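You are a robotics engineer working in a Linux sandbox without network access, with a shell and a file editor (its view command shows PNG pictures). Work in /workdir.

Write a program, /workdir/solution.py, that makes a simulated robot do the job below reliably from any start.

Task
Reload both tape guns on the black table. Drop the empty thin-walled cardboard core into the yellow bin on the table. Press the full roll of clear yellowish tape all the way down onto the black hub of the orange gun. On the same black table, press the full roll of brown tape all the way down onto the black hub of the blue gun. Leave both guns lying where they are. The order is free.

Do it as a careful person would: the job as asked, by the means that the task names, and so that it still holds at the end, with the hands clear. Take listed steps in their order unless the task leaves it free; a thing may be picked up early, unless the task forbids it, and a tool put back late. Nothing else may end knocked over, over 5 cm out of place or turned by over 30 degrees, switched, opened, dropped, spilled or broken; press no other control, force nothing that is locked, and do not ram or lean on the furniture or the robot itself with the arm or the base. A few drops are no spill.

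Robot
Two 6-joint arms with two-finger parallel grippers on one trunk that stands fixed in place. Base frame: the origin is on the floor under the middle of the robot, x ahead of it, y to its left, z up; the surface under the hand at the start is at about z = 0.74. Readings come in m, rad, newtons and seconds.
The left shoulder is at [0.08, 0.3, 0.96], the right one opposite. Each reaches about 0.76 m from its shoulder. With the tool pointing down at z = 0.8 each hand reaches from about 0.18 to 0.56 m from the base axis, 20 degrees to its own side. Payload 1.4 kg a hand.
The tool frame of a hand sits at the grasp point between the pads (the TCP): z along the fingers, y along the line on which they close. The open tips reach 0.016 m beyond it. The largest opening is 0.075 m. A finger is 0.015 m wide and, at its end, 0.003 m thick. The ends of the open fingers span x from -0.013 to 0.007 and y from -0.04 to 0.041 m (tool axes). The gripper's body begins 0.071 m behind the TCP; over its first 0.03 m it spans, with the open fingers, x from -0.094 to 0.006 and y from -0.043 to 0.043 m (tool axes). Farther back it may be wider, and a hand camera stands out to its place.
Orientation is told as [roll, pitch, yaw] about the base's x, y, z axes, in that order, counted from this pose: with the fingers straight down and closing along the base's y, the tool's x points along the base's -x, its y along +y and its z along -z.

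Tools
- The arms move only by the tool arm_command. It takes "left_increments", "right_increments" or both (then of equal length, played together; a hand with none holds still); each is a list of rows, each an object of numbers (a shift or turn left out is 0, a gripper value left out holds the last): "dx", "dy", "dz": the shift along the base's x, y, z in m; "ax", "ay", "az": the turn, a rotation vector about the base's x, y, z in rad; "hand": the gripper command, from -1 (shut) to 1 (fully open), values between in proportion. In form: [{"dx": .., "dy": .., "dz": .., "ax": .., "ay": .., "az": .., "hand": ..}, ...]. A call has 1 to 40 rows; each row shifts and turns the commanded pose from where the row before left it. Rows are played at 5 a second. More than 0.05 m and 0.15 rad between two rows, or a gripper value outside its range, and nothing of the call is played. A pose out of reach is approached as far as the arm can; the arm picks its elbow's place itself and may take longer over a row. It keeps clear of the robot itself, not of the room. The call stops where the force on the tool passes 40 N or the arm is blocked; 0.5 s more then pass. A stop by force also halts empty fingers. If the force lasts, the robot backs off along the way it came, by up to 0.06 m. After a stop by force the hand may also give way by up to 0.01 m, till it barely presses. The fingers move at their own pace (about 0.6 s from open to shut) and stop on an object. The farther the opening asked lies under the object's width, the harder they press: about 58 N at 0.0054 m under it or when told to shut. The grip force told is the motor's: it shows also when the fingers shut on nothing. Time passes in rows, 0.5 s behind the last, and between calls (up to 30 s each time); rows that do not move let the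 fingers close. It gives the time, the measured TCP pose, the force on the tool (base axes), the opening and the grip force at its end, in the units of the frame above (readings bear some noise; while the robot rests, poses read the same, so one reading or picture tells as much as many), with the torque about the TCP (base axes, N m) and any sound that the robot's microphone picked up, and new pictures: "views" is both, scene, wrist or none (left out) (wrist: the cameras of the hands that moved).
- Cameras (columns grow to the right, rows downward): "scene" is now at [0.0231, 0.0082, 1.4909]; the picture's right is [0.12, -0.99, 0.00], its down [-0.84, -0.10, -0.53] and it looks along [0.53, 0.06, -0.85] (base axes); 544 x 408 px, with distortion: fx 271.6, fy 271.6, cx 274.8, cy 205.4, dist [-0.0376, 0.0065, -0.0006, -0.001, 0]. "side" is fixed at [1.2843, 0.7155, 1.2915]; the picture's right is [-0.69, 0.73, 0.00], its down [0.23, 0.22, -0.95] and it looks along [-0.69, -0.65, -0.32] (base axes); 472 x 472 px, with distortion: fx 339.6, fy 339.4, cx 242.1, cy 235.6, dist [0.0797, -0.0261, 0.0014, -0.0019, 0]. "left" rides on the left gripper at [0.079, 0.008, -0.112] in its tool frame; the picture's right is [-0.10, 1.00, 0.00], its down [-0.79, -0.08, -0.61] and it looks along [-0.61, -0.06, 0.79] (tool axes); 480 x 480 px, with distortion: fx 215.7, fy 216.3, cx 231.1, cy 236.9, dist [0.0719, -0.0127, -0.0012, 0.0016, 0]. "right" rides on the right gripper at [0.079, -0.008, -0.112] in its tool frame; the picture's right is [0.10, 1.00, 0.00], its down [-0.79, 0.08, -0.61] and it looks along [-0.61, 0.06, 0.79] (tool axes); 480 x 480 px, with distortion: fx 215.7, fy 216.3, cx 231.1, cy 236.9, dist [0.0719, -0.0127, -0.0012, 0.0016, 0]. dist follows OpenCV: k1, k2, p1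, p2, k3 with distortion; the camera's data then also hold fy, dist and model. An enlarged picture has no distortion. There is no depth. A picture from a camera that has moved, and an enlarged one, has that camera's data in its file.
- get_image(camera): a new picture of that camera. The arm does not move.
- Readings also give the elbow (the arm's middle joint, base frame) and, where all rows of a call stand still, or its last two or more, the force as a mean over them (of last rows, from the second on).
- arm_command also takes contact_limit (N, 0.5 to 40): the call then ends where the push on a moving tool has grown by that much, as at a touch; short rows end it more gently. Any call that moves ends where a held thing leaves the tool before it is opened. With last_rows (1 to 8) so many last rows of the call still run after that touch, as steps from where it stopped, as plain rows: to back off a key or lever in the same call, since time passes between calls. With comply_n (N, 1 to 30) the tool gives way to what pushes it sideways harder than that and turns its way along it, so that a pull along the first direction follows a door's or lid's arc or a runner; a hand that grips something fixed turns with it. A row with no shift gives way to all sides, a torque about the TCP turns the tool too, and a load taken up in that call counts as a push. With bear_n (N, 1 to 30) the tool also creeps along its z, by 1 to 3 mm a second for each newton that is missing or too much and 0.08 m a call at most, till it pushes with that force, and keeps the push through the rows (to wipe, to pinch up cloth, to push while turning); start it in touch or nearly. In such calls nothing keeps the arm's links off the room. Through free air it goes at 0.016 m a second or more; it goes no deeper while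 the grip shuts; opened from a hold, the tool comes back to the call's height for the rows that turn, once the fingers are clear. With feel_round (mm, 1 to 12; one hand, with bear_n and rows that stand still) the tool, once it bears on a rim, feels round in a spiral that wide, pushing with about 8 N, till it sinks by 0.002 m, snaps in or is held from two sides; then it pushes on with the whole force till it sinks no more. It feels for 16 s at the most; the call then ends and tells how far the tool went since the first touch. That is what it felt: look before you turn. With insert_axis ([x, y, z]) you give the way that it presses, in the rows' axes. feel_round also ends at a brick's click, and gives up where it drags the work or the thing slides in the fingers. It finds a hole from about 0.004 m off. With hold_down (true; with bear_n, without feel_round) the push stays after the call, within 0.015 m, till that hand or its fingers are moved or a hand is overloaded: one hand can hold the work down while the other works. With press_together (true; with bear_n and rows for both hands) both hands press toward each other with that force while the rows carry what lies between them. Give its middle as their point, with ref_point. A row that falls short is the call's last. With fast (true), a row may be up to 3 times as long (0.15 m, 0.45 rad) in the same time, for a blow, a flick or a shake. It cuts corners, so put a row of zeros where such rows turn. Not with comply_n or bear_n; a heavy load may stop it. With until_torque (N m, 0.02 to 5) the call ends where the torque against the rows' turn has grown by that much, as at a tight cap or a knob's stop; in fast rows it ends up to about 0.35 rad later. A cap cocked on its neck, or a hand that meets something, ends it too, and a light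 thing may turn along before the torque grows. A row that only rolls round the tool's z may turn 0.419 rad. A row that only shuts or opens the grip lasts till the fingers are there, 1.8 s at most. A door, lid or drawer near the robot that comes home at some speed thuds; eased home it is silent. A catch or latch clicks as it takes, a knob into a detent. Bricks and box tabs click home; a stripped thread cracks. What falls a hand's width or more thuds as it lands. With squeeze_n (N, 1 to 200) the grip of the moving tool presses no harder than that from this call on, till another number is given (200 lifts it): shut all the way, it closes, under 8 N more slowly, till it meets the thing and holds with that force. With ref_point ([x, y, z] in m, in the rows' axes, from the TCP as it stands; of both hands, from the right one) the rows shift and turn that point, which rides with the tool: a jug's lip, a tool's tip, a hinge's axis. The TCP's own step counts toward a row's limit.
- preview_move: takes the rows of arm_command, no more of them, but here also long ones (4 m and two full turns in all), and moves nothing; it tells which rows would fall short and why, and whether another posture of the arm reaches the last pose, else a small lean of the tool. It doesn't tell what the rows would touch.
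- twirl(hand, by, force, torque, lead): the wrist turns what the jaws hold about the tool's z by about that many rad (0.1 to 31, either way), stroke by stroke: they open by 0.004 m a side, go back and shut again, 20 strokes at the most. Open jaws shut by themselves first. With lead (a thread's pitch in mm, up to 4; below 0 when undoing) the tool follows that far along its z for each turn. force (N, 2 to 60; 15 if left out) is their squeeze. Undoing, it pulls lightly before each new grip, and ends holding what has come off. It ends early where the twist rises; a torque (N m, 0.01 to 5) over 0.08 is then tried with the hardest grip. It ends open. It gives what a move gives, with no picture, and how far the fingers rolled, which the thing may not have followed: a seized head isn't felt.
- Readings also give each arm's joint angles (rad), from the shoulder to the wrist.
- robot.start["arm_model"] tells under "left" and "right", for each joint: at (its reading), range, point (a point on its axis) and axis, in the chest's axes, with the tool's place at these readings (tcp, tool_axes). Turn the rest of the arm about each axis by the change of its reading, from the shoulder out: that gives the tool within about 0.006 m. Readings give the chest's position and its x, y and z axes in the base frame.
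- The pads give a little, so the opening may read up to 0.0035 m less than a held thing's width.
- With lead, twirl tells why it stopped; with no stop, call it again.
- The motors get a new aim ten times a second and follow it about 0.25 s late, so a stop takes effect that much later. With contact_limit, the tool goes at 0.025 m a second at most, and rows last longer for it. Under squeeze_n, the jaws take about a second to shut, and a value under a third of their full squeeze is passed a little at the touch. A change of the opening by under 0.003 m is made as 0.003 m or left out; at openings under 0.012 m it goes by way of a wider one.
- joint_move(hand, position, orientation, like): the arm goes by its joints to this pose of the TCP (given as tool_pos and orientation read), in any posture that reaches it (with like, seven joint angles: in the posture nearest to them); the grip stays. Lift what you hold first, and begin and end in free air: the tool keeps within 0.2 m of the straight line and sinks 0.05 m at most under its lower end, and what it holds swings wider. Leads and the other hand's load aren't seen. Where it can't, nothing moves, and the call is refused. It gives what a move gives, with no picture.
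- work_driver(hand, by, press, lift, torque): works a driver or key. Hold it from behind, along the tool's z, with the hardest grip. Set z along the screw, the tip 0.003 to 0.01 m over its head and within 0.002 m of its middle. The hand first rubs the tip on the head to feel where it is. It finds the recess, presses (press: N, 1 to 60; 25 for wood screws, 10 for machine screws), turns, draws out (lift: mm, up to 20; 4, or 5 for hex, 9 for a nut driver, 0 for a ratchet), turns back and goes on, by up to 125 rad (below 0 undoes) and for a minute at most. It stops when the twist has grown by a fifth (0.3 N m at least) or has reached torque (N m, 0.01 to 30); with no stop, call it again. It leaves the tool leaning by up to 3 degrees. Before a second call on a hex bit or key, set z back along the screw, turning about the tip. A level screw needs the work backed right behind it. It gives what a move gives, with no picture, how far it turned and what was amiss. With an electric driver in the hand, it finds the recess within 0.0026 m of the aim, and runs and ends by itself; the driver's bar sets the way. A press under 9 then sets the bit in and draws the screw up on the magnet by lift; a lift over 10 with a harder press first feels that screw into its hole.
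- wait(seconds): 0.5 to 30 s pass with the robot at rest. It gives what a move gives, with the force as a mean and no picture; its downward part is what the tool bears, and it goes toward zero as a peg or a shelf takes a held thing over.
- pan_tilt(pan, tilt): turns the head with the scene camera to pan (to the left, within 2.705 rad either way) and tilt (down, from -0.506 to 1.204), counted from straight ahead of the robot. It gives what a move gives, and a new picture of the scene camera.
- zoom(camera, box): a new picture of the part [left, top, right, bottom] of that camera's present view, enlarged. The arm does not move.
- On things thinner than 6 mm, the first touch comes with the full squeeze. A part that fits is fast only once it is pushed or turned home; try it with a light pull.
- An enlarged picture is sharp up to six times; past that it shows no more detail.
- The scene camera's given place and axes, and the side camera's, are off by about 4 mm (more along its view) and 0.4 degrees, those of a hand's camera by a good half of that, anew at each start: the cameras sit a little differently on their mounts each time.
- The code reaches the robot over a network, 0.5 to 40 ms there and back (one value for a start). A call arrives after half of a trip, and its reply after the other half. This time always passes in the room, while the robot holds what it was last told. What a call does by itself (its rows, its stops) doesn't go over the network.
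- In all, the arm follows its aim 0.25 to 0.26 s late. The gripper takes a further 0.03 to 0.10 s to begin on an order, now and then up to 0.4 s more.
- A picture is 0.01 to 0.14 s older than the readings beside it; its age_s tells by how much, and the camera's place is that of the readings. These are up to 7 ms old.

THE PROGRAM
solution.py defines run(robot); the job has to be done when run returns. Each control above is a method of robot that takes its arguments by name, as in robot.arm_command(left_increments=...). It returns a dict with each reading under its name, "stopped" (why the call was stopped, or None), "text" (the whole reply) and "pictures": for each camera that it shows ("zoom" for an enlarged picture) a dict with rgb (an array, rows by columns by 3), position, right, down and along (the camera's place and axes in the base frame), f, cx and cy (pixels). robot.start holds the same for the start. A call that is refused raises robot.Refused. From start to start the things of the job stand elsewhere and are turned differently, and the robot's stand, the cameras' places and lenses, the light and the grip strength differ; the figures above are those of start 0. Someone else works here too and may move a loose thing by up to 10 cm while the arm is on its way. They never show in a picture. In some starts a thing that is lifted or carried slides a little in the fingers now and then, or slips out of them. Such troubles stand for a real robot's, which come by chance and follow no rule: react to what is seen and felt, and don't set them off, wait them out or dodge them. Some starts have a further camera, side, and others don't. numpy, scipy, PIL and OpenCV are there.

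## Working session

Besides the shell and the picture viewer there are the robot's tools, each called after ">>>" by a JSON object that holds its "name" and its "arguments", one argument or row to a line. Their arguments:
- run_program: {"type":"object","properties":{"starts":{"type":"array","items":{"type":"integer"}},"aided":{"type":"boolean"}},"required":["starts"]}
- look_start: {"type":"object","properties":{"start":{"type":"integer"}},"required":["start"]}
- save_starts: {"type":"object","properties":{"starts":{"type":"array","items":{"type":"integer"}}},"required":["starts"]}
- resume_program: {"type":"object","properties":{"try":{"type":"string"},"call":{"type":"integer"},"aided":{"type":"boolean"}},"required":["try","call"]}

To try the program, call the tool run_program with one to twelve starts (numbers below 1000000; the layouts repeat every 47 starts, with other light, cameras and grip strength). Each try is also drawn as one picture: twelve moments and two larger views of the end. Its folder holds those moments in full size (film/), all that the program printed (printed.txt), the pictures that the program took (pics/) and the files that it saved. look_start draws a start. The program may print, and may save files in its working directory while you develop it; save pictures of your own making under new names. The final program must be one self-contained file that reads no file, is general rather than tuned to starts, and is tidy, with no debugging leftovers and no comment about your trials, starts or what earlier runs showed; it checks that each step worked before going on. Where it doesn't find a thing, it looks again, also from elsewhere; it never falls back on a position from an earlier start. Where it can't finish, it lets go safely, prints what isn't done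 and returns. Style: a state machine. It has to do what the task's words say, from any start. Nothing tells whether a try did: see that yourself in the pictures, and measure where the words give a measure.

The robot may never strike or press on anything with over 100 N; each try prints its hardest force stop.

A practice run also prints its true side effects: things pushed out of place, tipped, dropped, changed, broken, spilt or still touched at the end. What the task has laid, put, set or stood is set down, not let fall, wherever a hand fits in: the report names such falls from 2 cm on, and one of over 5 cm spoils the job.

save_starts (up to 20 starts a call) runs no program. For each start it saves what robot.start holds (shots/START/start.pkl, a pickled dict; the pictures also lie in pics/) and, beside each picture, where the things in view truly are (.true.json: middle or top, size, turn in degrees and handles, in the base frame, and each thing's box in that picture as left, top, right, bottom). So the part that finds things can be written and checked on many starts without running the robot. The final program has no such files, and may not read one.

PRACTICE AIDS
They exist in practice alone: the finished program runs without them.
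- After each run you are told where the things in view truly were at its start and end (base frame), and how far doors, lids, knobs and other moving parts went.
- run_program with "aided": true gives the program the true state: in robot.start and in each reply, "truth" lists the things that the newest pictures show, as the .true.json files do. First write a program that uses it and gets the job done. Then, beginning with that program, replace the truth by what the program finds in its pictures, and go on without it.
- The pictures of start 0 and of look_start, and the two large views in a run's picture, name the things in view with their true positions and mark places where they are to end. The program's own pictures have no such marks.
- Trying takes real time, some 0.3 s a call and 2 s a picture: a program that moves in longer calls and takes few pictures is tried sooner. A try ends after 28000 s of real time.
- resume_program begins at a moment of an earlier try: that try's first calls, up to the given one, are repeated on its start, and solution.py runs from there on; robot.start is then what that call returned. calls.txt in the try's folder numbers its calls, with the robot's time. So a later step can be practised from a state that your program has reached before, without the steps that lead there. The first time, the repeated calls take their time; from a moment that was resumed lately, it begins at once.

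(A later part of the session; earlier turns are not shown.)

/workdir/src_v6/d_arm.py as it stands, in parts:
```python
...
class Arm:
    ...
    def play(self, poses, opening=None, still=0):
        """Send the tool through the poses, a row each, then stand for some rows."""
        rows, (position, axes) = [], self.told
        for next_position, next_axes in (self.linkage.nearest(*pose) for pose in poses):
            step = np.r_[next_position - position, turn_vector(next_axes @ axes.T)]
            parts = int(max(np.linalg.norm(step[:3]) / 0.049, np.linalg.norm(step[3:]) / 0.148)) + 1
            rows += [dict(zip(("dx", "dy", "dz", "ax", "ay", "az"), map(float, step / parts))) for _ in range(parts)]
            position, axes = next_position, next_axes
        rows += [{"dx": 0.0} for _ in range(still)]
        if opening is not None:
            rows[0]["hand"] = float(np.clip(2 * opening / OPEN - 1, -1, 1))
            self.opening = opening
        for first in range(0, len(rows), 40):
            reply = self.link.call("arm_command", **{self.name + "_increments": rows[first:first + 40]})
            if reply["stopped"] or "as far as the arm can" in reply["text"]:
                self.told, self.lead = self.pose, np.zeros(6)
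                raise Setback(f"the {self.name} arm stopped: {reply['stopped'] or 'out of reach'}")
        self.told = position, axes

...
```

```bash
cd /workdir
L=runs/024_start9129/log.txt; sed -n '283,355p' $L | sed 's/ *# *//; s/arm_command //' | grep -v "zoom\|get_image" | cut -c1-125 | head -48; echo ...; sed -n '528,548p' $L | sed 's/ *# *//; s/arm_command //' | grep -v "zoom\|get_image" | cut -c1-125; echo ...; sed -n '665,672p' $L | sed 's/ *# *//; s/arm_command //' | grep -v "zoom\|get_image" | cut -c1-125
```

```text
errand brown right pitch 60 side 1 yaw 30 cost 4.11 hub None
cpu 0.68
===== APPROACH brown
way 89.6 low 0.0 z 0.976 0.976 0.976 0.963 0.888
147 r n37 t207.8 pos[0.6509, 0.0509, 0.8988] gap 0.0439 F[-0.1, -0.2, 2.1]
bias [-2.1 -0.3 -5.1] [-1.2  0.2 -0. ] 0.619
149 r n6 t209.8 pos[0.647, 0.0471, 0.8477] gap 0.0439 F[0.3, -0.4, 0.8]
bias [-0.7  0.5  0.1] [-1.   0.2 -0. ] 0.614
151 r n5 t211.8 pos[0.6467, 0.0475, 0.8076] gap 0.0439 F[-2.4, -2.2, 1.6]
miss [0.1 0.4 0.2] [ -0.9  -2.5 -10.7 -17.1   7.8  -0.7]
cpu 0.74
===== GRASP brown
152 r n4 t213.4 pos[0.6471, 0.0492, 0.809] gap 0.0214 F[1.2, 0.2, 2.6]
TRUE brown [0.622, 0.087, 0.776] t0 yNone
153 r n2 t214.3 pos[0.6472, 0.0493, 0.8095] gap 0.0214 F[0.0, -0.5, -1.8]
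154 r n3 t215.5 pos[0.6421, 0.0465, 0.8108] gap 0.0209 F[5.2, 1.8, -2.7]
TRUE brown [0.619, 0.085, 0.776] t0 yNone
155 r n5 t217.1 pos[0.6329, 0.0381, 0.821] gap 0.0205 F[-0.6, -1.2, -6.9]
TRUE brown [0.608, 0.078, 0.783] t2 yNone
cpu 0.018
===== ALIGN brown
way 58.244 low 0.034 z 0.886 0.976 0.976 0.968 0.953
156 r n16 t220.9 pos[0.7029, -0.1443, 0.9136] gap 0.0191 F[4.3, 1.1, -2.5]
TRUE brown [0.681, -0.1, 0.878] t3 yNone
new paint blue 0 78
align [-12.2   0.6 101.4] [-1.6 -2.7] 0.835
159 r n4 t222.5 pos[0.7011, -0.1463, 0.9283] gap 0.0191 F[-9.7, -2.3, -5.6]
TRUE brown [0.679, -0.106, 0.891] t1 yNone
align [-15.8  -6.9 114.9] [ 0.  -0.5] 0.843
161 r n5 t224.5 pos[0.7052, -0.1404, 0.9244] gap 0.0191 F[-8.1, -2.3, -3.6]
TRUE brown [0.683, -0.101, 0.887] t1 yNone
TRUE brown [0.683, -0.101, 0.887] t0 yNone
align [-11.4  -1.6 111. ] [-0.6 -0.1] 0.83
163 r n5 t226.4 pos[0.7082, -0.1388, 0.9114] gap 0.0191 F[0.3, -0.3, -1.9]
TRUE brown [0.686, -0.099, 0.874] t1 yNone
align [-7.8 -0.1 97.5] [-0.6 -0.1] 0.834
165 r n4 t228.1 pos[0.7094, -0.1387, 0.9024] gap 0.0191 F[-1.1, -0.8, -1.4]
TRUE brown [0.687, -0.099, 0.865] t0 yNone
align [-7.   0.1 88.8] [-0.3  0. ] 0.83
167 r n4 t229.8 pos[0.7083, -0.1387, 0.8959] gap 0.0191 F[-1.0, -0.8, -2.7]
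TRUE brown [0.686, -0.099, 0.859] t0 yNone
align [-8.6  0.1 82.5] [0.2 0.1] 0.83
169 r n4 t231.6 pos[0.7093, -0.1385, 0.8942] gap 0.0191 F[-6.3, 0.2, -3.3]
TRUE brown [0.686, -0.099, 0.857] t0 yNone
align [-7.8  0.2 80.5] [0.2 0.1] 0.83
171 r n5 t233.5 pos[0.7061, -0.1396, 0.8915] gap 0.0191 F[-2.1, -1.2, -6.1]
TRUE brown [0.683, -0.1, 0.854] t1 yNone
align [-12.2  -0.5  77.2] [0.9 0.2] 0.857
...
===== GRASP brown
266 r n4 t379.2 pos[0.6372, -0.0171, 0.8106] gap 0.0214 F[-6.0, -4.8, 2.4]
TRUE brown [0.647, 0.027, 0.776] t0 yNone
267 r n2 t380.2 pos[0.6372, -0.0172, 0.8112] gap 0.0214 F[1.5, 0.2, -0.4]
TRUE brown [0.647, 0.026, 0.776] t0 yNone
268 r n3 t381.3 pos[0.6336, -0.0198, 0.8136] gap 0.0214 F[1.4, -0.3, -3.5]
TRUE brown [0.642, 0.024, 0.777] t1 yNone
269 r n5 t382.9 pos[0.6212, -0.0278, 0.8281] gap 0.0214 F[1.7, 1.3, -5.8]
TRUE brown [0.625, 0.013, 0.787] t7 yNone
cpu 0.016
===== ALIGN brown
way 41.259 low 0.0 z 0.875 0.95 0.968 0.968 0.953
270 r n13 t386.1 pos[0.698, -0.1408, 0.9112] gap 0.0214 F[7.7, 2.5, -2.6]
TRUE brown [0.669, -0.1, 0.88] t6 yNone | Bhub [0.721, -0.098, 0.766] tNone y-146.0
new paint blue 0 85
align [-29.9  -1.4 104. ] [ 5.7 -0. ] 0.795
273 r n4 t387.7 pos[0.7246, -0.1407, 0.9417] gap 0.0214 F[-17.3, -1.9, -5.2]
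TRUE brown [0.698, -0.1, 0.908] t1 yNone | Bhub [0.729, -0.097, 0.767] tNone y-149.0
...
===== ALIGN brown
way 41.281 low 0.0 z 0.874 0.949 0.952 0.952 0.952
330 r n11 t462.5 pos[0.6973, -0.1379, 0.9223] gap 0.0191 F[5.1, 2.4, -1.9]
TRUE brown [0.691, -0.089, 0.887] t4 yNone | Bhub [0.723, -0.118, 0.767] tNone y-143.0
new paint blue 11 77
align [-14.3  10.5 111.3] [-4.1 -1.3] 0.83
```

```bash
cd /workdir; ls; wc -l src/*.py; diff -r src src_v6
```

```text
build.py
cal.py
camerr.pkl
d_.py
dev.py
dev_spill.py
dev_tail.py
ed.py
exp_head.py
hand_best.pkl
jerr.py
kin.py
lg.sh
mont.py
pics
runs
shots
sl.sh
solution.py
solution_v6.py.bak
src
src_v2
src_v3
src_v4
src_v5
src_v6
start0
summ.py
t_bin.py
t_cost.py
t_fall.py
t_geo.py
t_hand.py
t_held.py
t_lag.py
t_plan.py
t_plate.py
t_rad.py
t_rim.py
t_scale.py
t_see.py
t_show.py
t_things.py
t_told.py
tab.py
v
  114 src/a_base.py
  183 src/b_vision.py
  154 src/c_things.py
  273 src/d_arm.py
  189 src/e_world.py
  263 src/f_plan.py
  336 src/g_job.py
 1512 total
diff -r src/f_plan.py src_v6/f_plan.py
212,224d211
< def low_stretch(arm, world, goal, wanted, without):
<     """Poses by which a load goes toward a goal just over the table, for as far as that way is free."""
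<     position, axes = arm.told
<     centres, radii = arm.balls(position, axes, arm.gap, arm.load)
<     lift = max(TABLE + wanted + 0.005 - (centres[:, 2] - radii).min(), 0.0)
<     shares = np.linspace(0, 1, 30)[:, None]
<     positions = position + lift * UP + shares * flat(goal[0] - position)
<     turns = turn(shares * turn_vector(goal[1] @ axes.T)) @ axes
<     clear = world.clearance(*arm.balls(positions, turns, arm.gap, arm.load), without)
<     free = np.minimum.accumulate((clear >= wanted) & (arm.linkage.slack(positions, turns) > 0.15))
<     return list(zip(positions[free], turns[free]))
< 
< 
226,234c213,215
<     """Poses from where the tool is told to be to a goal: up as far as needed, across, and down.
< 
<     A full roll tumbles far if it falls from a height, so it goes up only where something is in its way.
<     """
<     linkage, start = arm.linkage, [arm.told]
<     wanted = WAY_CLEARANCE + SAG_PER_REACH * max(gap_xy(end[0], linkage.base) for end in (arm.told, goal))
<     if arm.load and arm.load.kind != "core":
<         start += low_stretch(arm, world, goal, wanted, without)
<     ends = start[-1], goal
---
>     """Poses from where the tool is told to be to a goal: up as far as needed, across, and down."""
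>     linkage, ends = arm.linkage, (arm.told, goal)
>     wanted = WAY_CLEARANCE + SAG_PER_REACH * max(gap_xy(end[0], linkage.base) for end in ends)
249,250c230,231
<     note('way', best[0] * 1000, 'low', gap_xy(start[0][0], start[-1][0]), 'z', ends[0][0][2], best[1][0][0, 2], best[1][0][:, 2].max(), best[1][0][-1, 2], goal[0][2])
<     return paced([*start, *zip(*best[1]), goal], 0.028 if arm.load else 0.04)
---
>     note('way', best[0] * 1000, 'z', ends[0][0][2], best[1][0][0, 2], best[1][0][:, 2].max(), best[1][0][-1, 2], goal[0][2])
>     return paced([ends[0], *zip(*best[1]), goal], 0.028 if arm.load else 0.04)
```

```bash
cd /workdir; cat src/f_plan.py
```

```text
# ---------------------------------------------------------------- planning

GRIP_LENGTH = 0.026                             # how far the fingers reach along a wall
HOVER = 0.075                                   # height over a rim from which the hand comes down
WAY_CLEARANCE, SAG_PER_REACH = 0.025, 0.06      # room kept on the way, and more per metre of reach
YAWS = np.radians(np.arange(-180.0, 180.0, 10.0))


def nominal_load(kind, pitch, side):
    """Where an upright tube lies in a hand that takes its wall; side is where its middle is."""
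    axes = tool_axes(0.0, pitch)
    middle = (RADIUS[kind] + BORE) / 2 - 0.001
    ahead = 0.009 * np.cos(pitch) - GRIP_LENGTH * np.sin(pitch) / 2
    centre = axes @ TIP + [ahead, side * middle, GRIP_LENGTH * np.cos(pitch)]
    return Load(kind, centre @ axes, UP @ axes)


def pose_for(load, centre, axes):
    """The tool's pose that puts a load's rim at a centre."""
    return centre - apply(axes, load.centre), axes


def rate(arm, world, position, axes, opening, without, load=None):
    """The cost of poses for nearness to joint ends and obstacles; infinite where they won't do."""
    angles, slack = arm.linkage.angles(position, axes), arm.linkage.slack(position, axes)
    centres, radii = arm.balls(position, axes, opening, load)
    clear = world.clearance(centres, radii, without)
    shoulder, elbow = (arm.linkage.joints(angles)[..., i, None, :] for i in (0, 1))
    upper = shoulder + np.linspace(0, 1, 6)[:, None] * (elbow - shoulder)
    camera = position + apply(axes, CAMERA)
    clear = np.minimum(clear, np.linalg.norm(upper - camera[..., None, :], axis=-1).min(-1) - 0.08)
    cost = 4 * np.maximum(0.3 - slack, 0) + 100 * np.maximum(0.025 - clear, 0) + 0.25 * abs(angles[..., 4:]).sum(-1)
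    cost += 2 * np.maximum(np.linalg.norm(position - arm.linkage.base, axis=-1) - 0.45, 0)
    return np.where((slack > 0.07) & (clear > 0.005), cost, np.inf)


def hiding_cost(arm, eye, load, position, axes):
    """The cost of poses for how much of a held rim the arm hides from the head camera."""
    centres, radii = arm.balls(position, axes, wall(load.kind))
    joints = arm.linkage.joints(arm.linkage.angles(position, axes))
    limbs = [joints[..., i, :] * (1 - share) + joints[..., i + 1, :] * share
             for i, count in ((1, 5), (2, 3)) for share in np.linspace(0, 1, count)]
    centres = np.concatenate([centres, np.stack(limbs, -2)], -2) - eye
    radii = np.r_[radii, np.full(len(limbs), 0.045)]
    rim = position[..., None, :] + (load.centre + CARD * spokes(load.normal, 16)) @ np.swapaxes(axes, -1, -2) - eye
    along = unit(rim) @ np.swapaxes(centres, -1, -2)
    off = (centres ** 2).sum(-1)[..., None, :] - along ** 2
    hidden = ((off < radii ** 2) & (along < np.linalg.norm(rim, axis=-1)[..., None])).any(-1).mean(-1)
    return 8 * np.maximum(hidden - 0.25, 0)


def best_axes(arm, world, load, rim, heights, opening, without, eye=None):
    """The best way round a tube for a hand that holds it at some heights over a rim: cost and tool axes."""
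    straight = turn_onto(FINGERS_DOWN @ load.normal, UP) @ FINGERS_DOWN
    ways = turn_onto(UP, rim.normal) @ turn(np.multiply.outer(YAWS, UP)) @ straight
    centres = rim.centre + np.multiply.outer(heights, rim.normal)
    position, axes = pose_for(load, centres, np.repeat(ways[:, None], len(heights), 1))
    cost = rate(arm, world, position, axes, opening, without)
    if eye is not None:
        cost += hiding_cost(arm, eye, load, position, axes)
    return cost.max(1).min(), ways[cost.max(1).argmin()]


def standing_at(spot, lift=0.0):
    """The rim of a tube that stands upright at a spot, or that much above it."""
    return Rim(flat(spot) + (TABLE + TUBE_HEIGHT + lift) * UP, UP)


def plan_pick(arm, world, load, rim):
    return best_axes(arm, world, load, rim, [0.0, 0.04, HOVER, 0.1], wall(load.kind) + GRASP_PLAY, [load.kind])


def plan_mount(arm, world, load, eye):
    colour = GUN_OF[load.kind]
    seat = standing_at(world.guns[colour].foot, SEAT)
    opening = wall(load.kind) + RELEASE_PLAY
    return best_axes(arm, world, load, seat, [0.012, 0.06, 0.135], opening, [load.kind, colour], eye)


def plan_stand(arm, world, load, spot):
    return best_axes(arm, world, load, standing_at(spot), [0.0, 0.04, 0.1], wall(load.kind) + GRASP_PLAY, [load.kind])


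def plan_drop(arm, world, load, eye):
    """The best pose from which to let the core go into the bin: cost, and position, axes, the way down to it."""
    own = grid(span(0.06, 0.015), span(0.014, 0.007), [0.0]).reshape(-1, 3)
    spots = world.bin.to_base(own)
    toward = bearing(world.bin.foot - arm.linkage.base)
    turns = grid(toward + span(0.6, 0.15), np.radians(np.arange(10.0, 91.0, 10.0))).reshape(-1, 2)
    axes = tool_axes(*turns.T)
    tilt = np.arccos(np.clip(apply(axes, load.normal)[:, 2], -1, 1))
    middle = load.centre - TUBE_HEIGHT / 2 * load.normal
    above = TABLE + BIN_SIZE[2] + 0.08
    position = spots[:, None] - apply(axes, middle) + (above - TABLE) * UP
    spot, way = np.nonzero((arm.linkage.slack(position, axes) > 0.07) & (tilt < 1.15))
    if not len(spot):
        return np.inf, None
    position, axes = position[spot, way], axes[way]
    body = load.balls()
    inside = world.bin.to_own(position[:, None] + body[:, :3] @ np.swapaxes(axes, -1, -2))
    room = ((BIN_SIZE[:2] / 2 - [0.012, 0.005] - abs(inside[..., :2])).min(-1) - body[:, 3]).min(1)
    cost = np.where(room > 0.008, 100 * np.maximum(0.03 - room, 0), np.inf)
    cost += 1.5 * tilt[way] ** 2 + 0.5 * abs(turns[way, 0] - toward)
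    keep = np.argsort(cost)[:60]
    cost = cost[keep] + 0.6 * hiding_cost(arm, eye, load, position[keep], axes[keep])
    sinks = np.arange(0.0, 0.15, 0.02)
    position = position[keep, None] - np.multiply.outer(sinks, UP)
    axes = np.repeat(axes[keep, None], len(sinks), 1)
    on_way = np.maximum.accumulate(rate(arm, world, position, axes, DROP_OPENING, ["core"], load), 1)
    cost = cost[:, None] + on_way + 10 * (sinks[-1] - sinks)
    best = np.unravel_index(cost.argmin(), cost.shape)
    return cost[best], (position[best], axes[best], sinks[best[1]])


def plan_press(arm, world, kind, rim):
    """The best way to put both open fingertips on a roll's face: cost, axes, TCP from the rim."""
    ways = grid(YAWS, np.radians(np.arange(10.0, 66.0, 5.0)), [-1.0, 1.0]).reshape(-1, 3)
    axes = tool_axes(ways[:, 0], ways[:, 1])
    chord = 0.027 * ways[:, 2:] * heading(ways[:, 0])
    offset = chord - apply(axes, TIP)
    heights = np.array([-0.004, 0.03, HOVER])
    position = rim.centre + offset[:, None] + np.multiply.outer(heights, UP)
    stack = np.repeat(axes[:, None], len(heights), 1)
    cost = rate(arm, world, position, stack, OPEN, [kind, GUN_OF[kind]]).max(1)
    cost += np.where(arm.linkage.slack(position[:, 0] - 0.04 * UP, axes) > 0.05, 0, np.inf)
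    cost += 1.5 * abs(ways[:, 1] - 0.35) + 0.3 * (ways[:, 2] > 0) + 400 * chord @ flat(rim.normal)
    best = cost.argmin()
    return cost[best], axes[best], offset[best]


@dataclass
class Errand:
    """One tube's trip: which arm takes it how, and to where ("hub", "bin" or "table")."""
    cost: float
    arm: Arm
    load: Load
    axes: np.ndarray
    goal: str
    spot: np.ndarray = None


def holds(kind):
    """The ways to hold a tube, with what each costs."""
    best = 0.6 if kind == "core" else 0.4
    for pitch in np.radians(np.arange(0.0, 41.0 if kind == "core" else 61.0, 5.0)):
        for side in (1, -1):
            yield 2.5 * abs(pitch - best), nominal_load(kind, pitch, side)


def rank_holds(arms, kind, ending):
    """Every arm and hold for which an ending can be planned, the cheapest first."""
    ways = [(cost + ending(arm, load)[0], arm, load) for arm in arms for cost, load in holds(kind)]
    return sorted((way for way in ways if np.isfinite(way[0])), key=lambda way: way[0])


def best_errand(world, rim, ways, goal, spot=None):
    """The cheapest of the ranked ways with which the tube can also be picked up, or None."""
    best = None
    for cost, arm, load in ways:
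        if best and cost >= best.cost:
            break
        extra, axes = plan_pick(arm, world, load, rim)
        if np.isfinite(extra) and (best is None or cost + extra < best.cost):
            best = Errand(cost + extra, arm, load, axes, goal, spot)
    return best


def free_spots(world, kind):
    """Places with room for a tube; they lie between things, so they are on the table."""
    feet = [rim.foot for rim in world.tubes.values()] + [gun.foot for gun in world.guns.values()]
    feet += [gun.to_base([0.19, 0.025, 0]) for gun in world.guns.values()]
    hull = cv2.convexHull(np.array(feet, np.float32)[:, :2].copy())
    spots = grid(np.arange(0.2, 0.8, 0.03), span(0.7, 0.03), [TABLE + 0.03]).reshape(-1, 3)
    spots = spots[[cv2.pointPolygonTest(hull, (float(x), float(y)), True) > -0.01 for x, y, _ in spots]]
    ring = spots[:, None] + np.vstack([np.zeros(3), (RADIUS[kind] - 0.005) * spokes(UP, 12), 0.025 * spokes(UP, 6)])
    return spots[world.clearance(ring, 0.005, [kind]) > 0.02]


def plan_relay(arms, world, kind, ways):
    """A trip to a free place from which the tube can be brought home."""
    rim = world.tubes[kind]
    options = []
    for spot in free_spots(world, kind):
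        onward = best_errand(world, standing_at(spot), ways[:3], "table")
        if onward and gap_xy(spot, rim.centre) > 0.04:
            options.append((onward.cost + 2 * gap_xy(spot, rim.centre), spot))
    for _, spot in sorted(options, key=lambda option: option[0])[:8]:
        stands = rank_holds(arms, kind, lambda arm, load: plan_stand(arm, world, load, spot))
        errand = best_errand(world, rim, stands, "table", spot)
        if errand:
            return errand
    return None


def plan_errand(arms, world, kind, eye, relay):
    """The trip that brings a tube home or, with relay and failing that, nearer to it."""
    ending, goal = (plan_drop, "bin") if kind == "core" else (plan_mount, "hub")
    ways = rank_holds(arms, kind, lambda arm, load: ending(arm, world, load, eye))
    errand = best_errand(world, world.tubes[kind], ways, goal)
    return plan_relay(arms, world, kind, ways) if relay and ways and errand is None else errand


def ladder(linkage, position, axes, floor):
    """The arm's angles at steps straight above a pose, from a floor up, as far as it reaches well."""
    steps = position + np.multiply.outer(np.arange(0.0, 0.25, 0.015), UP)
    axes = np.repeat(axes[None], len(steps), 0)
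    top = max(np.minimum.accumulate(linkage.slack(steps, axes) > 0.15).sum(), 1)
    return linkage.angles(steps, axes)[min((steps[:, 2] < floor).sum(), top - 1):top]


def low_stretch(arm, world, goal, wanted, without):
    """Poses by which a load goes toward a goal just over the table, for as far as that way is free."""
    position, axes = arm.told
    centres, radii = arm.balls(position, axes, arm.gap, arm.load)
    lift = max(TABLE + wanted + 0.005 - (centres[:, 2] - radii).min(), 0.0)
    shares = np.linspace(0, 1, 30)[:, None]
    positions = position + lift * UP + shares * flat(goal[0] - position)
    turns = turn(shares * turn_vector(goal[1] @ axes.T)) @ axes
    clear = world.clearance(*arm.balls(positions, turns, arm.gap, arm.load), without)
    free = np.minimum.accumulate((clear >= wanted) & (arm.linkage.slack(positions, turns) > 0.15))
    return list(zip(positions[free], turns[free]))


def plan_way(arm, world, goal, without):
    """Poses from where the tool is told to be to a goal: up as far as needed, across, and down.

    A full roll tumbles far if it falls from a height, so it goes up only where something is in its way.
    """
    linkage, start = arm.linkage, [arm.told]
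    wanted = WAY_CLEARANCE + SAG_PER_REACH * max(gap_xy(end[0], linkage.base) for end in (arm.told, goal))
    if arm.load and arm.load.kind != "core":
        start += low_stretch(arm, world, goal, wanted, without)
    ends = start[-1], goal
    floor = TABLE if arm.load else max(end[0][2] for end in ends)
    here, there = (ladder(linkage, *end, floor) for end in ends)
    heights = grid(*(linkage.pose(steps)[0][:, 2] for steps in (here, there)))
    effort = 4 * heights.max(-1) + heights.sum(-1)
    best = None
    for i, j in sorted(np.ndindex(effort.shape), key=effort.__getitem__):
        path = linkage.pose(here[i] + np.linspace(0, 1, 40)[:, None] * (there[j] - here[i]))
        clear = world.clearance(*arm.balls(*path, max(arm.gap, arm.opening), arm.load), without).min()
        if best is None or clear > best[0] + 0.002:
            best = clear, path
        if clear >= wanted:
            break
    if best[0] < 0.003:
        raise Setback(f"no free way for the {arm.name} arm")
    note('way', best[0] * 1000, 'low', gap_xy(start[0][0], start[-1][0]), 'z', ends[0][0][2], best[1][0][0, 2], best[1][0][:, 2].max(), best[1][0][-1, 2], goal[0][2])
    return paced([*start, *zip(*best[1]), goal], 0.028 if arm.load else 0.04)


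def paced(poses, pace):
    """A way through poses, cut into rows of about `pace` metres that start and end gently."""
    positions = np.array([position for position, _ in poses])
    turns = Rotation.from_matrix([axes for _, axes in poses])
    shifts, spins = np.linalg.norm(np.diff(positions, axis=0), axis=1), (turns[1:] * turns[:-1].inv()).magnitude()
    times = np.r_[0, np.cumsum(np.maximum(shifts / pace, spins / 0.12) + 1e-6)]
    count = int(times[-1] * 1.15) + 2
    share = np.arange(1, count + 1) / count
    moments = np.minimum(times[-1] * (share - 0.5 * np.sin(2 * np.pi * share) / (2 * np.pi)), times[-1])
    places = np.stack([np.interp(moments, times, values) for values in positions.T], -1)
    return list(zip(places, Slerp(times, turns)(moments).as_matrix()))
```

```bash
cd /workdir; cat src/g_job.py
```

```text
# ---------------------------------------------------------------- the job

HEAD_TILT = 0.95
HEAD_POSES = [(0.0, HEAD_TILT), (0.6, HEAD_TILT), (-0.6, HEAD_TILT), (0.0, 0.7), (0.0, 1.2)]
MOST_TRIPS, MOST_PRESSES = 8, 4                 # for each tube
MOST_SETBACKS = 24                              # after so many, no new step is begun
SEATED_WITHIN = 0.003                           # a roll this near to its seat is home
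SAFE_DEPTH = 0.010                              # a shallower hold is taken anew
CORE_PATCH = 400                                # square millimetres of the bin's yellow that a core in it hides
TOUCH_FORCE, MOUNT_FORCE, PRESS_FORCE = 8.0, 16.0, 14.0
UNDONE = {"core": "the empty core is not in the yellow bin",
          "clear": "the clear roll is not pressed home on the orange gun",
          "brown": "the brown roll is not pressed home on the blue gun"}


class State(Enum):
    SURVEY = auto()
    CHOOSE = auto()
    APPROACH = auto()
    GRASP = auto()
    DROP = auto()
    ALIGN = auto()
    MOUNT = auto()
    STAND = auto()
    PRESS = auto()
    RECOVER = auto()
    END = auto()


class Job:
    """The state machine. Each state is a method that returns the next state or raises a Setback."""

    def __init__(self, robot):
        self.link = Link(robot)
        self.arms = [Arm(self.link, name) for name in ("left", "right")]
        self.eyes = Eyes(self.link)
        self.world = World()
        self.kind = self.arm = self.errand = self.held = self.empty_bin = None
        self.finished = set()
        self.trips, self.presses = Counter(), Counter()
        self.setbacks = []

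    def run(self):
        steps = {State.SURVEY: self.survey, State.CHOOSE: self.choose, State.APPROACH: self.approach,
                 State.GRASP: self.grasp, State.DROP: self.drop, State.ALIGN: self.align, State.MOUNT: self.mount,
                 State.STAND: self.stand, State.PRESS: self.press, State.RECOVER: self.recover}
        state = State.SURVEY
        while state is not State.END:
            try:
                state = steps[state]()
            except Setback as setback:
                print(f"Setback in {state.name}: {setback}.")
                self.setbacks.append(state)
                state = State.RECOVER if len(self.setbacks) < MOST_SETBACKS + 4 else State.END
        for kind, text in UNDONE.items():
            if not self.done(kind):
                print(f"Not done: {text}.")

    # -- what several states share

    def done(self, kind):
        """Whether the last survey shows a tube where it belongs; a roll must have been pressed, too."""
        rim, height = self.world.tubes.get(kind), self.world.over_seat(kind)
        if kind == "core":
            return self.world.in_bin(rim.centre) if rim else kind in self.finished
        return kind in self.finished and height is not None and height < SEATED_WITHIN

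    def workable(self, kind):
        """Whether a tube still needs work, and it and its goal have been found."""
        goal = self.world.bin if kind == "core" else self.world.guns.get(GUN_OF[kind])
        return goal is not None and kind in self.world.tubes and not self.done(kind)

    def travel(self, arm, goal, opening=None, without=()):
        """Move an arm to a pose by a way that is clear of the things."""
        arm.play(plan_way(arm, self.world, goal, without), opening, still=1)
        arm.lead = np.zeros(6)
        arm.learn(*goal)

    def park(self):
        """Bring both hands to the sides, clear of the things and out of the head camera's view."""
        for arm in self.arms:
            if not arm.parked:
                self.travel(arm, arm.rest, without=[self.kind])
                arm.told = arm.pose

    def rim_near(self, view, rim, **options):
        return find_rim(view, rim.centre, rim.normal, full=self.kind != "core", **options)

    def sight(self, rim, within):
        """A tube by the hand camera: its rim as the arm must aim for it, and the hand's skew."""
        seen = self.rim_near(self.eyes.from_hand(self.arm), rim, within=0.03, lean=0.12)
        if seen:
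            skew, position = turn_onto(rim.normal, seen.normal), self.arm.pose[0]
            centre = position + skew.T @ (seen.centre - position)
            note('bias', (centre - rim.centre) * 1000, np.degrees(turn_vector(skew)), seen.support)
            if np.linalg.norm(centre - rim.centre) < within:
                return Rim(centre, rim.normal), skew
        raise Setback(f"the {self.kind} tube isn't where it was")

    def check_hold(self):
        """See that the tube is in the fingers, and measure how it lies there."""
        arm = self.arm
        if not arm.pinches(self.kind):
            raise Setback(f"the {self.kind} tube isn't in the hand")
        if arm.load.in_sight:
            position, axes = arm.pose
            seen = self.rim_near(self.eyes.from_hand(arm), arm.load.rim(position, axes), least=0.35, lean=0.2)
            if seen is None:
                raise Setback(f"the {self.kind} tube isn't seen in the hand")
            arm.load = Load(self.kind, (seen.centre - position) @ axes, seen.normal @ axes)
            note('load', arm.load.centre * 1000, np.degrees(arm.load.normal), 'depth', (arm.load.centre - TIP) @ arm.load.normal * 1000, seen.support)

    def check_bin(self):
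        """See whether the core has arrived: it hides yellow that showed while the bin was empty."""
        self.eyes.overview()
        hidden = (self.empty_bin > 0.5) & (self.eyes.bin_mouth(self.world.bin) < 0.25)
        self.empty_bin = None
        note('core patch', hidden.sum())
        if hidden.sum() > CORE_PATCH:
            self.finished.add("core")

    def held_rim(self):
        """The held tube's rim as the head camera sees it, or None."""
        expected = self.arm.load.rim(*self.arm.pose)
        return self.rim_near(self.eyes.close_up(expected.centre, 0.08), expected, within=0.025, lean=0.2)

    def let_go(self, play):
        """Open the fingers on a tube that has its support, and draw them out of it."""
        arm = self.arm
        arm.relax()
        arm.grip(wall(self.kind) + play)
        arm.load = None
        arm.rise(0.06)

    # -- the states

    def survey(self):
        """Take the arms out of the way and look at the whole table."""
        self.park()
        if self.empty_bin is not None:
            self.check_bin()
        last, world = self.world, World()
        wanted = set(RADIUS) - (self.finished & {"core"})
        for pan, tilt in HEAD_POSES:
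            self.eyes.aim(pan, tilt)
            world.bin = world.bin or self.eyes.find_bin()
            self.eyes.find_tubes(world, wanted)
            for colour in GUN_OF.values():
                gun = world.guns.get(colour) or self.eyes.find_gun(colour, last.guns.get(colour))
                if gun:
                    world.guns[colour] = gun
            if world.bin and len(world.guns) == len(GUN_OF) and wanted <= set(world.tubes):
                break
        self.world = world
        return State.CHOOSE

    def choose(self):
        """Pick the next step from what the table shows."""
        if len(self.setbacks) >= MOST_SETBACKS:
            return State.END
        todo = [kind for kind in RADIUS if self.workable(kind)]
        on_hub = [kind for kind in todo if self.world.over_seat(kind) is not None]
        for kind in on_hub:
            if self.presses[kind] < MOST_PRESSES:
                self.kind = kind
                self.presses[kind] += 1
                return State.PRESS
        loose = [kind for kind in todo if kind not in on_hub and self.trips[kind] < MOST_TRIPS]
        for relay in (False, True):
            for kind in loose:
                self.errand = plan_errand(self.arms, self.world, kind, self.eyes.whole.position, relay)
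                if self.errand:
                    self.kind, self.arm = kind, self.errand.arm
                    self.finished.discard(kind)
                    self.trips[kind] += 1
                    self.face_goal()
                    return State.APPROACH
        return State.END

    def face_goal(self):
        """Turn the head to where the tube is to go, and take a fresh look at that place."""
        goal = self.world.bin if self.kind == "core" else self.world.guns[GUN_OF[self.kind]]
        self.eyes.aim(bearing(goal.foot), HEAD_TILT)
        if self.kind == "core":
            self.world.bin = self.eyes.find_bin() or goal
            self.empty_bin = self.eyes.bin_mouth(self.world.bin)
        else:
            foot = self.eyes.knob_near(goal.foot, GUN_OF[self.kind])
            if foot is None:
                raise Setback(f"the {GUN_OF[self.kind]} gun's hub isn't where it was")
            goal.foot = foot

    def approach(self):
        """Bring the open fingers round the tube's wall, guided by the hand camera."""
        arm, load, axes, rim = self.arm, self.errand.load, self.errand.axes, self.world.tubes[self.kind]
        self.travel(arm, pose_for(load, rim.centre + HOVER * rim.normal, axes), wall(self.kind) + GRASP_PLAY)
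        for leeway, height, within in ((0.04, 0.04, 0.005), (0.012, 0.0, 0.003)):
            rim, skew = self.sight(rim, leeway)
            arm.settle(pose_for(load, rim.centre + height * rim.normal, axes)[0], skew @ axes, within)
        if load.in_sight:
            rim, _ = self.sight(rim, 0.012)
        miss = pose_for(load, rim.centre, axes)[0] - arm.pose[0]
        note('miss', miss * 1000, arm.lead * 1000)
        if np.linalg.norm(miss) > 0.009:
            raise Setback("the fingers don't get down beside the wall")
        return State.GRASP

    def grasp(self):
        """Shut the fingers, lift a little and see that the tube came along."""
        arm = self.arm
        arm.grip(0.0)
        if not arm.pinches(self.kind):
            raise Setback(f"the fingers shut to {arm.gap * 1000:.0f} mm, which isn't the wall")
        arm.load = self.errand.load
        arm.rise(0.05)
        self.check_hold()
        if arm.load.depth < SAFE_DEPTH:
            raise Setback(f"the {self.kind} tube hangs on the very fingertips")
        return {"bin": State.DROP, "hub": State.ALIGN, "table": State.STAND}[self.errand.goal]

    def drop(self):
        """Carry the core into the bin's mouth and let it go."""
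        arm = self.arm
        cost, way = plan_drop(arm, self.world, arm.load, self.eyes.whole.position)
        if not np.isfinite(cost):
            raise Setback("the bin can't be reached with this hold")
        position, axes, sink = way
        self.travel(arm, (position + sink * UP, axes), without=["core"])
        if self.eyes.has_moved(self.world.bin.foot, "yellow"):
            raise Setback("the bin isn't where it was")
        self.check_hold()
        seen = self.held_rim()
        if seen:
            position = position + arm.load.rim(*arm.pose).centre - seen.centre
        note('drop shift', (position - way[0]) * 1000, 'sink', sink, 'aim', self.world.bin.to_own(way[0] + axes @ (arm.load.centre - 0.036 * arm.load.normal)) * 1000)
        for share in (0.5, 0.0):
            arm.steer(position + share * sink * UP, axes)
        arm.grip(DROP_OPENING)
        arm.grip(0.0)
        if arm.pinches("core"):
            raise Setback("the core hangs on a finger")
        arm.load = None
        arm.rise(sink)
        return State.SURVEY

    def align(self):
        """Carry the roll over its hub and line it up, guided by the head camera."""
        arm, colour = self.arm, GUN_OF[self.kind]
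        hub = self.world.guns[colour].foot
        cost, axes = plan_mount(arm, self.world, arm.load, self.eyes.whole.position)
        if not np.isfinite(cost):
            raise Setback("the hub can't be reached with this hold")
        self.travel(arm, pose_for(arm.load, standing_at(hub, 0.14).centre, axes), without=[self.kind])
        if self.eyes.has_moved(hub, colour):
            raise Setback(f"the {colour} gun isn't where it was")
        self.check_hold()
        for attempt, height in enumerate((0.125, 0.11, 0.096, 0.084, 0.084, 0.084, 0.096, 0.084, 0.084, 0.084, 0.084)):
            rim = self.held = self.held_rim()
            if rim is None:
                raise Setback(f"the head camera doesn't see the held {self.kind} roll")
            note('align', (rim.foot - hub) * 1000, np.degrees(rim.normal[:2]), rim.support)
            leeway = max(1.0, attempt / 6)
            if rim.foot[2] < TABLE + 0.092 and gap_xy(rim.foot, hub) < 0.0025 * leeway and rim.tilt < 0.025 * leeway:
                return State.MOUNT
            (position, axes), straight = arm.pose, turn_onto(rim.normal, UP)
            arm.steer(hub + height * UP + straight @ (position - rim.foot), straight @ axes)
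        raise Setback("the roll can't be lined up with the hub")

    def mount(self):
        """Push the roll down over the hub as far as the inner finger can go, and let it go."""
        arm = self.arm
        lowest = max(HUB_TOP - TUBE_HEIGHT + arm.load.depth, SEAT)
        left = arm.push_down(self.held.foot[2] - TABLE - lowest, MOUNT_FORCE)
        note('mount left', left * 1000)
        if lowest + left > 0.045:
            raise Setback("the roll jams on top of the hub")
        self.let_go(RELEASE_PLAY)
        return State.SURVEY

    def stand(self):
        """Set the held tube down on the free place nearest to the errand's spot."""
        arm, wish = self.arm, self.errand.spot
        for spot in sorted([wish, *free_spots(self.world, self.kind)], key=lambda spot: gap_xy(spot, wish)):
            cost, axes = plan_stand(arm, self.world, arm.load, spot)
            if np.isfinite(cost):
                goal = pose_for(arm.load, standing_at(spot, 0.045).centre, axes)
                self.travel(arm, goal, without=[self.kind])
                arm.steer(*goal)
                arm.push_down(0.09, TOUCH_FORCE)
                self.let_go(GRASP_PLAY)
                return State.SURVEY
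        raise Setback("no free place is within reach")

    def press(self):
        """Press on the roll's face with both fingertips."""
        rim = self.world.tubes[self.kind]
        options = [(plan_press(arm, self.world, self.kind, rim), arm) for arm in self.arms]
        (cost, axes, offset), arm = min(options, key=lambda option: option[0][0])
        if not np.isfinite(cost):
            raise Setback("no hand reaches the roll to press it")
        self.arm = arm
        self.travel(arm, (rim.centre + offset + HOVER * UP, axes), OPEN)
        for leeway, height in ((0.04, 0.035), (0.012, 0.012)):
            rim, skew = self.sight(rim, leeway)
            arm.settle(rim.centre + offset + height * UP, skew @ axes, 0.005)
        arm.push_down(0.1, PRESS_FORCE * (1.7 if self.kind in self.finished else 1.0))
        note('pressed', arm.push, (arm.pose[0] - rim.centre - offset) * 1000)
        arm.relax()
        arm.rise(0.06)
        self.finished.add(self.kind)
        return State.SURVEY

    def recover(self):
        """Get the hand clear after a setback; a tube that is still held is set down first."""
        arm = self.arm
        if arm is None or arm.parked:
            return State.SURVEY
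        if arm.load and arm.pinches(self.kind):
            if self.setbacks[-2:] != [State.STAND] * 2:
                self.errand.spot = self.world.tubes[self.kind].foot
                if arm.push > TOUCH_FORCE:
                    arm.relax()
                arm.rise(0.05)
                return State.STAND
            arm.push_down(0.3, TOUCH_FORCE)
        if arm.opening == 0:
            self.let_go(GRASP_PLAY)
        else:
            arm.relax()
            arm.rise(0.06)
        return State.SURVEY


def run(robot):
    Job(robot).run()
```

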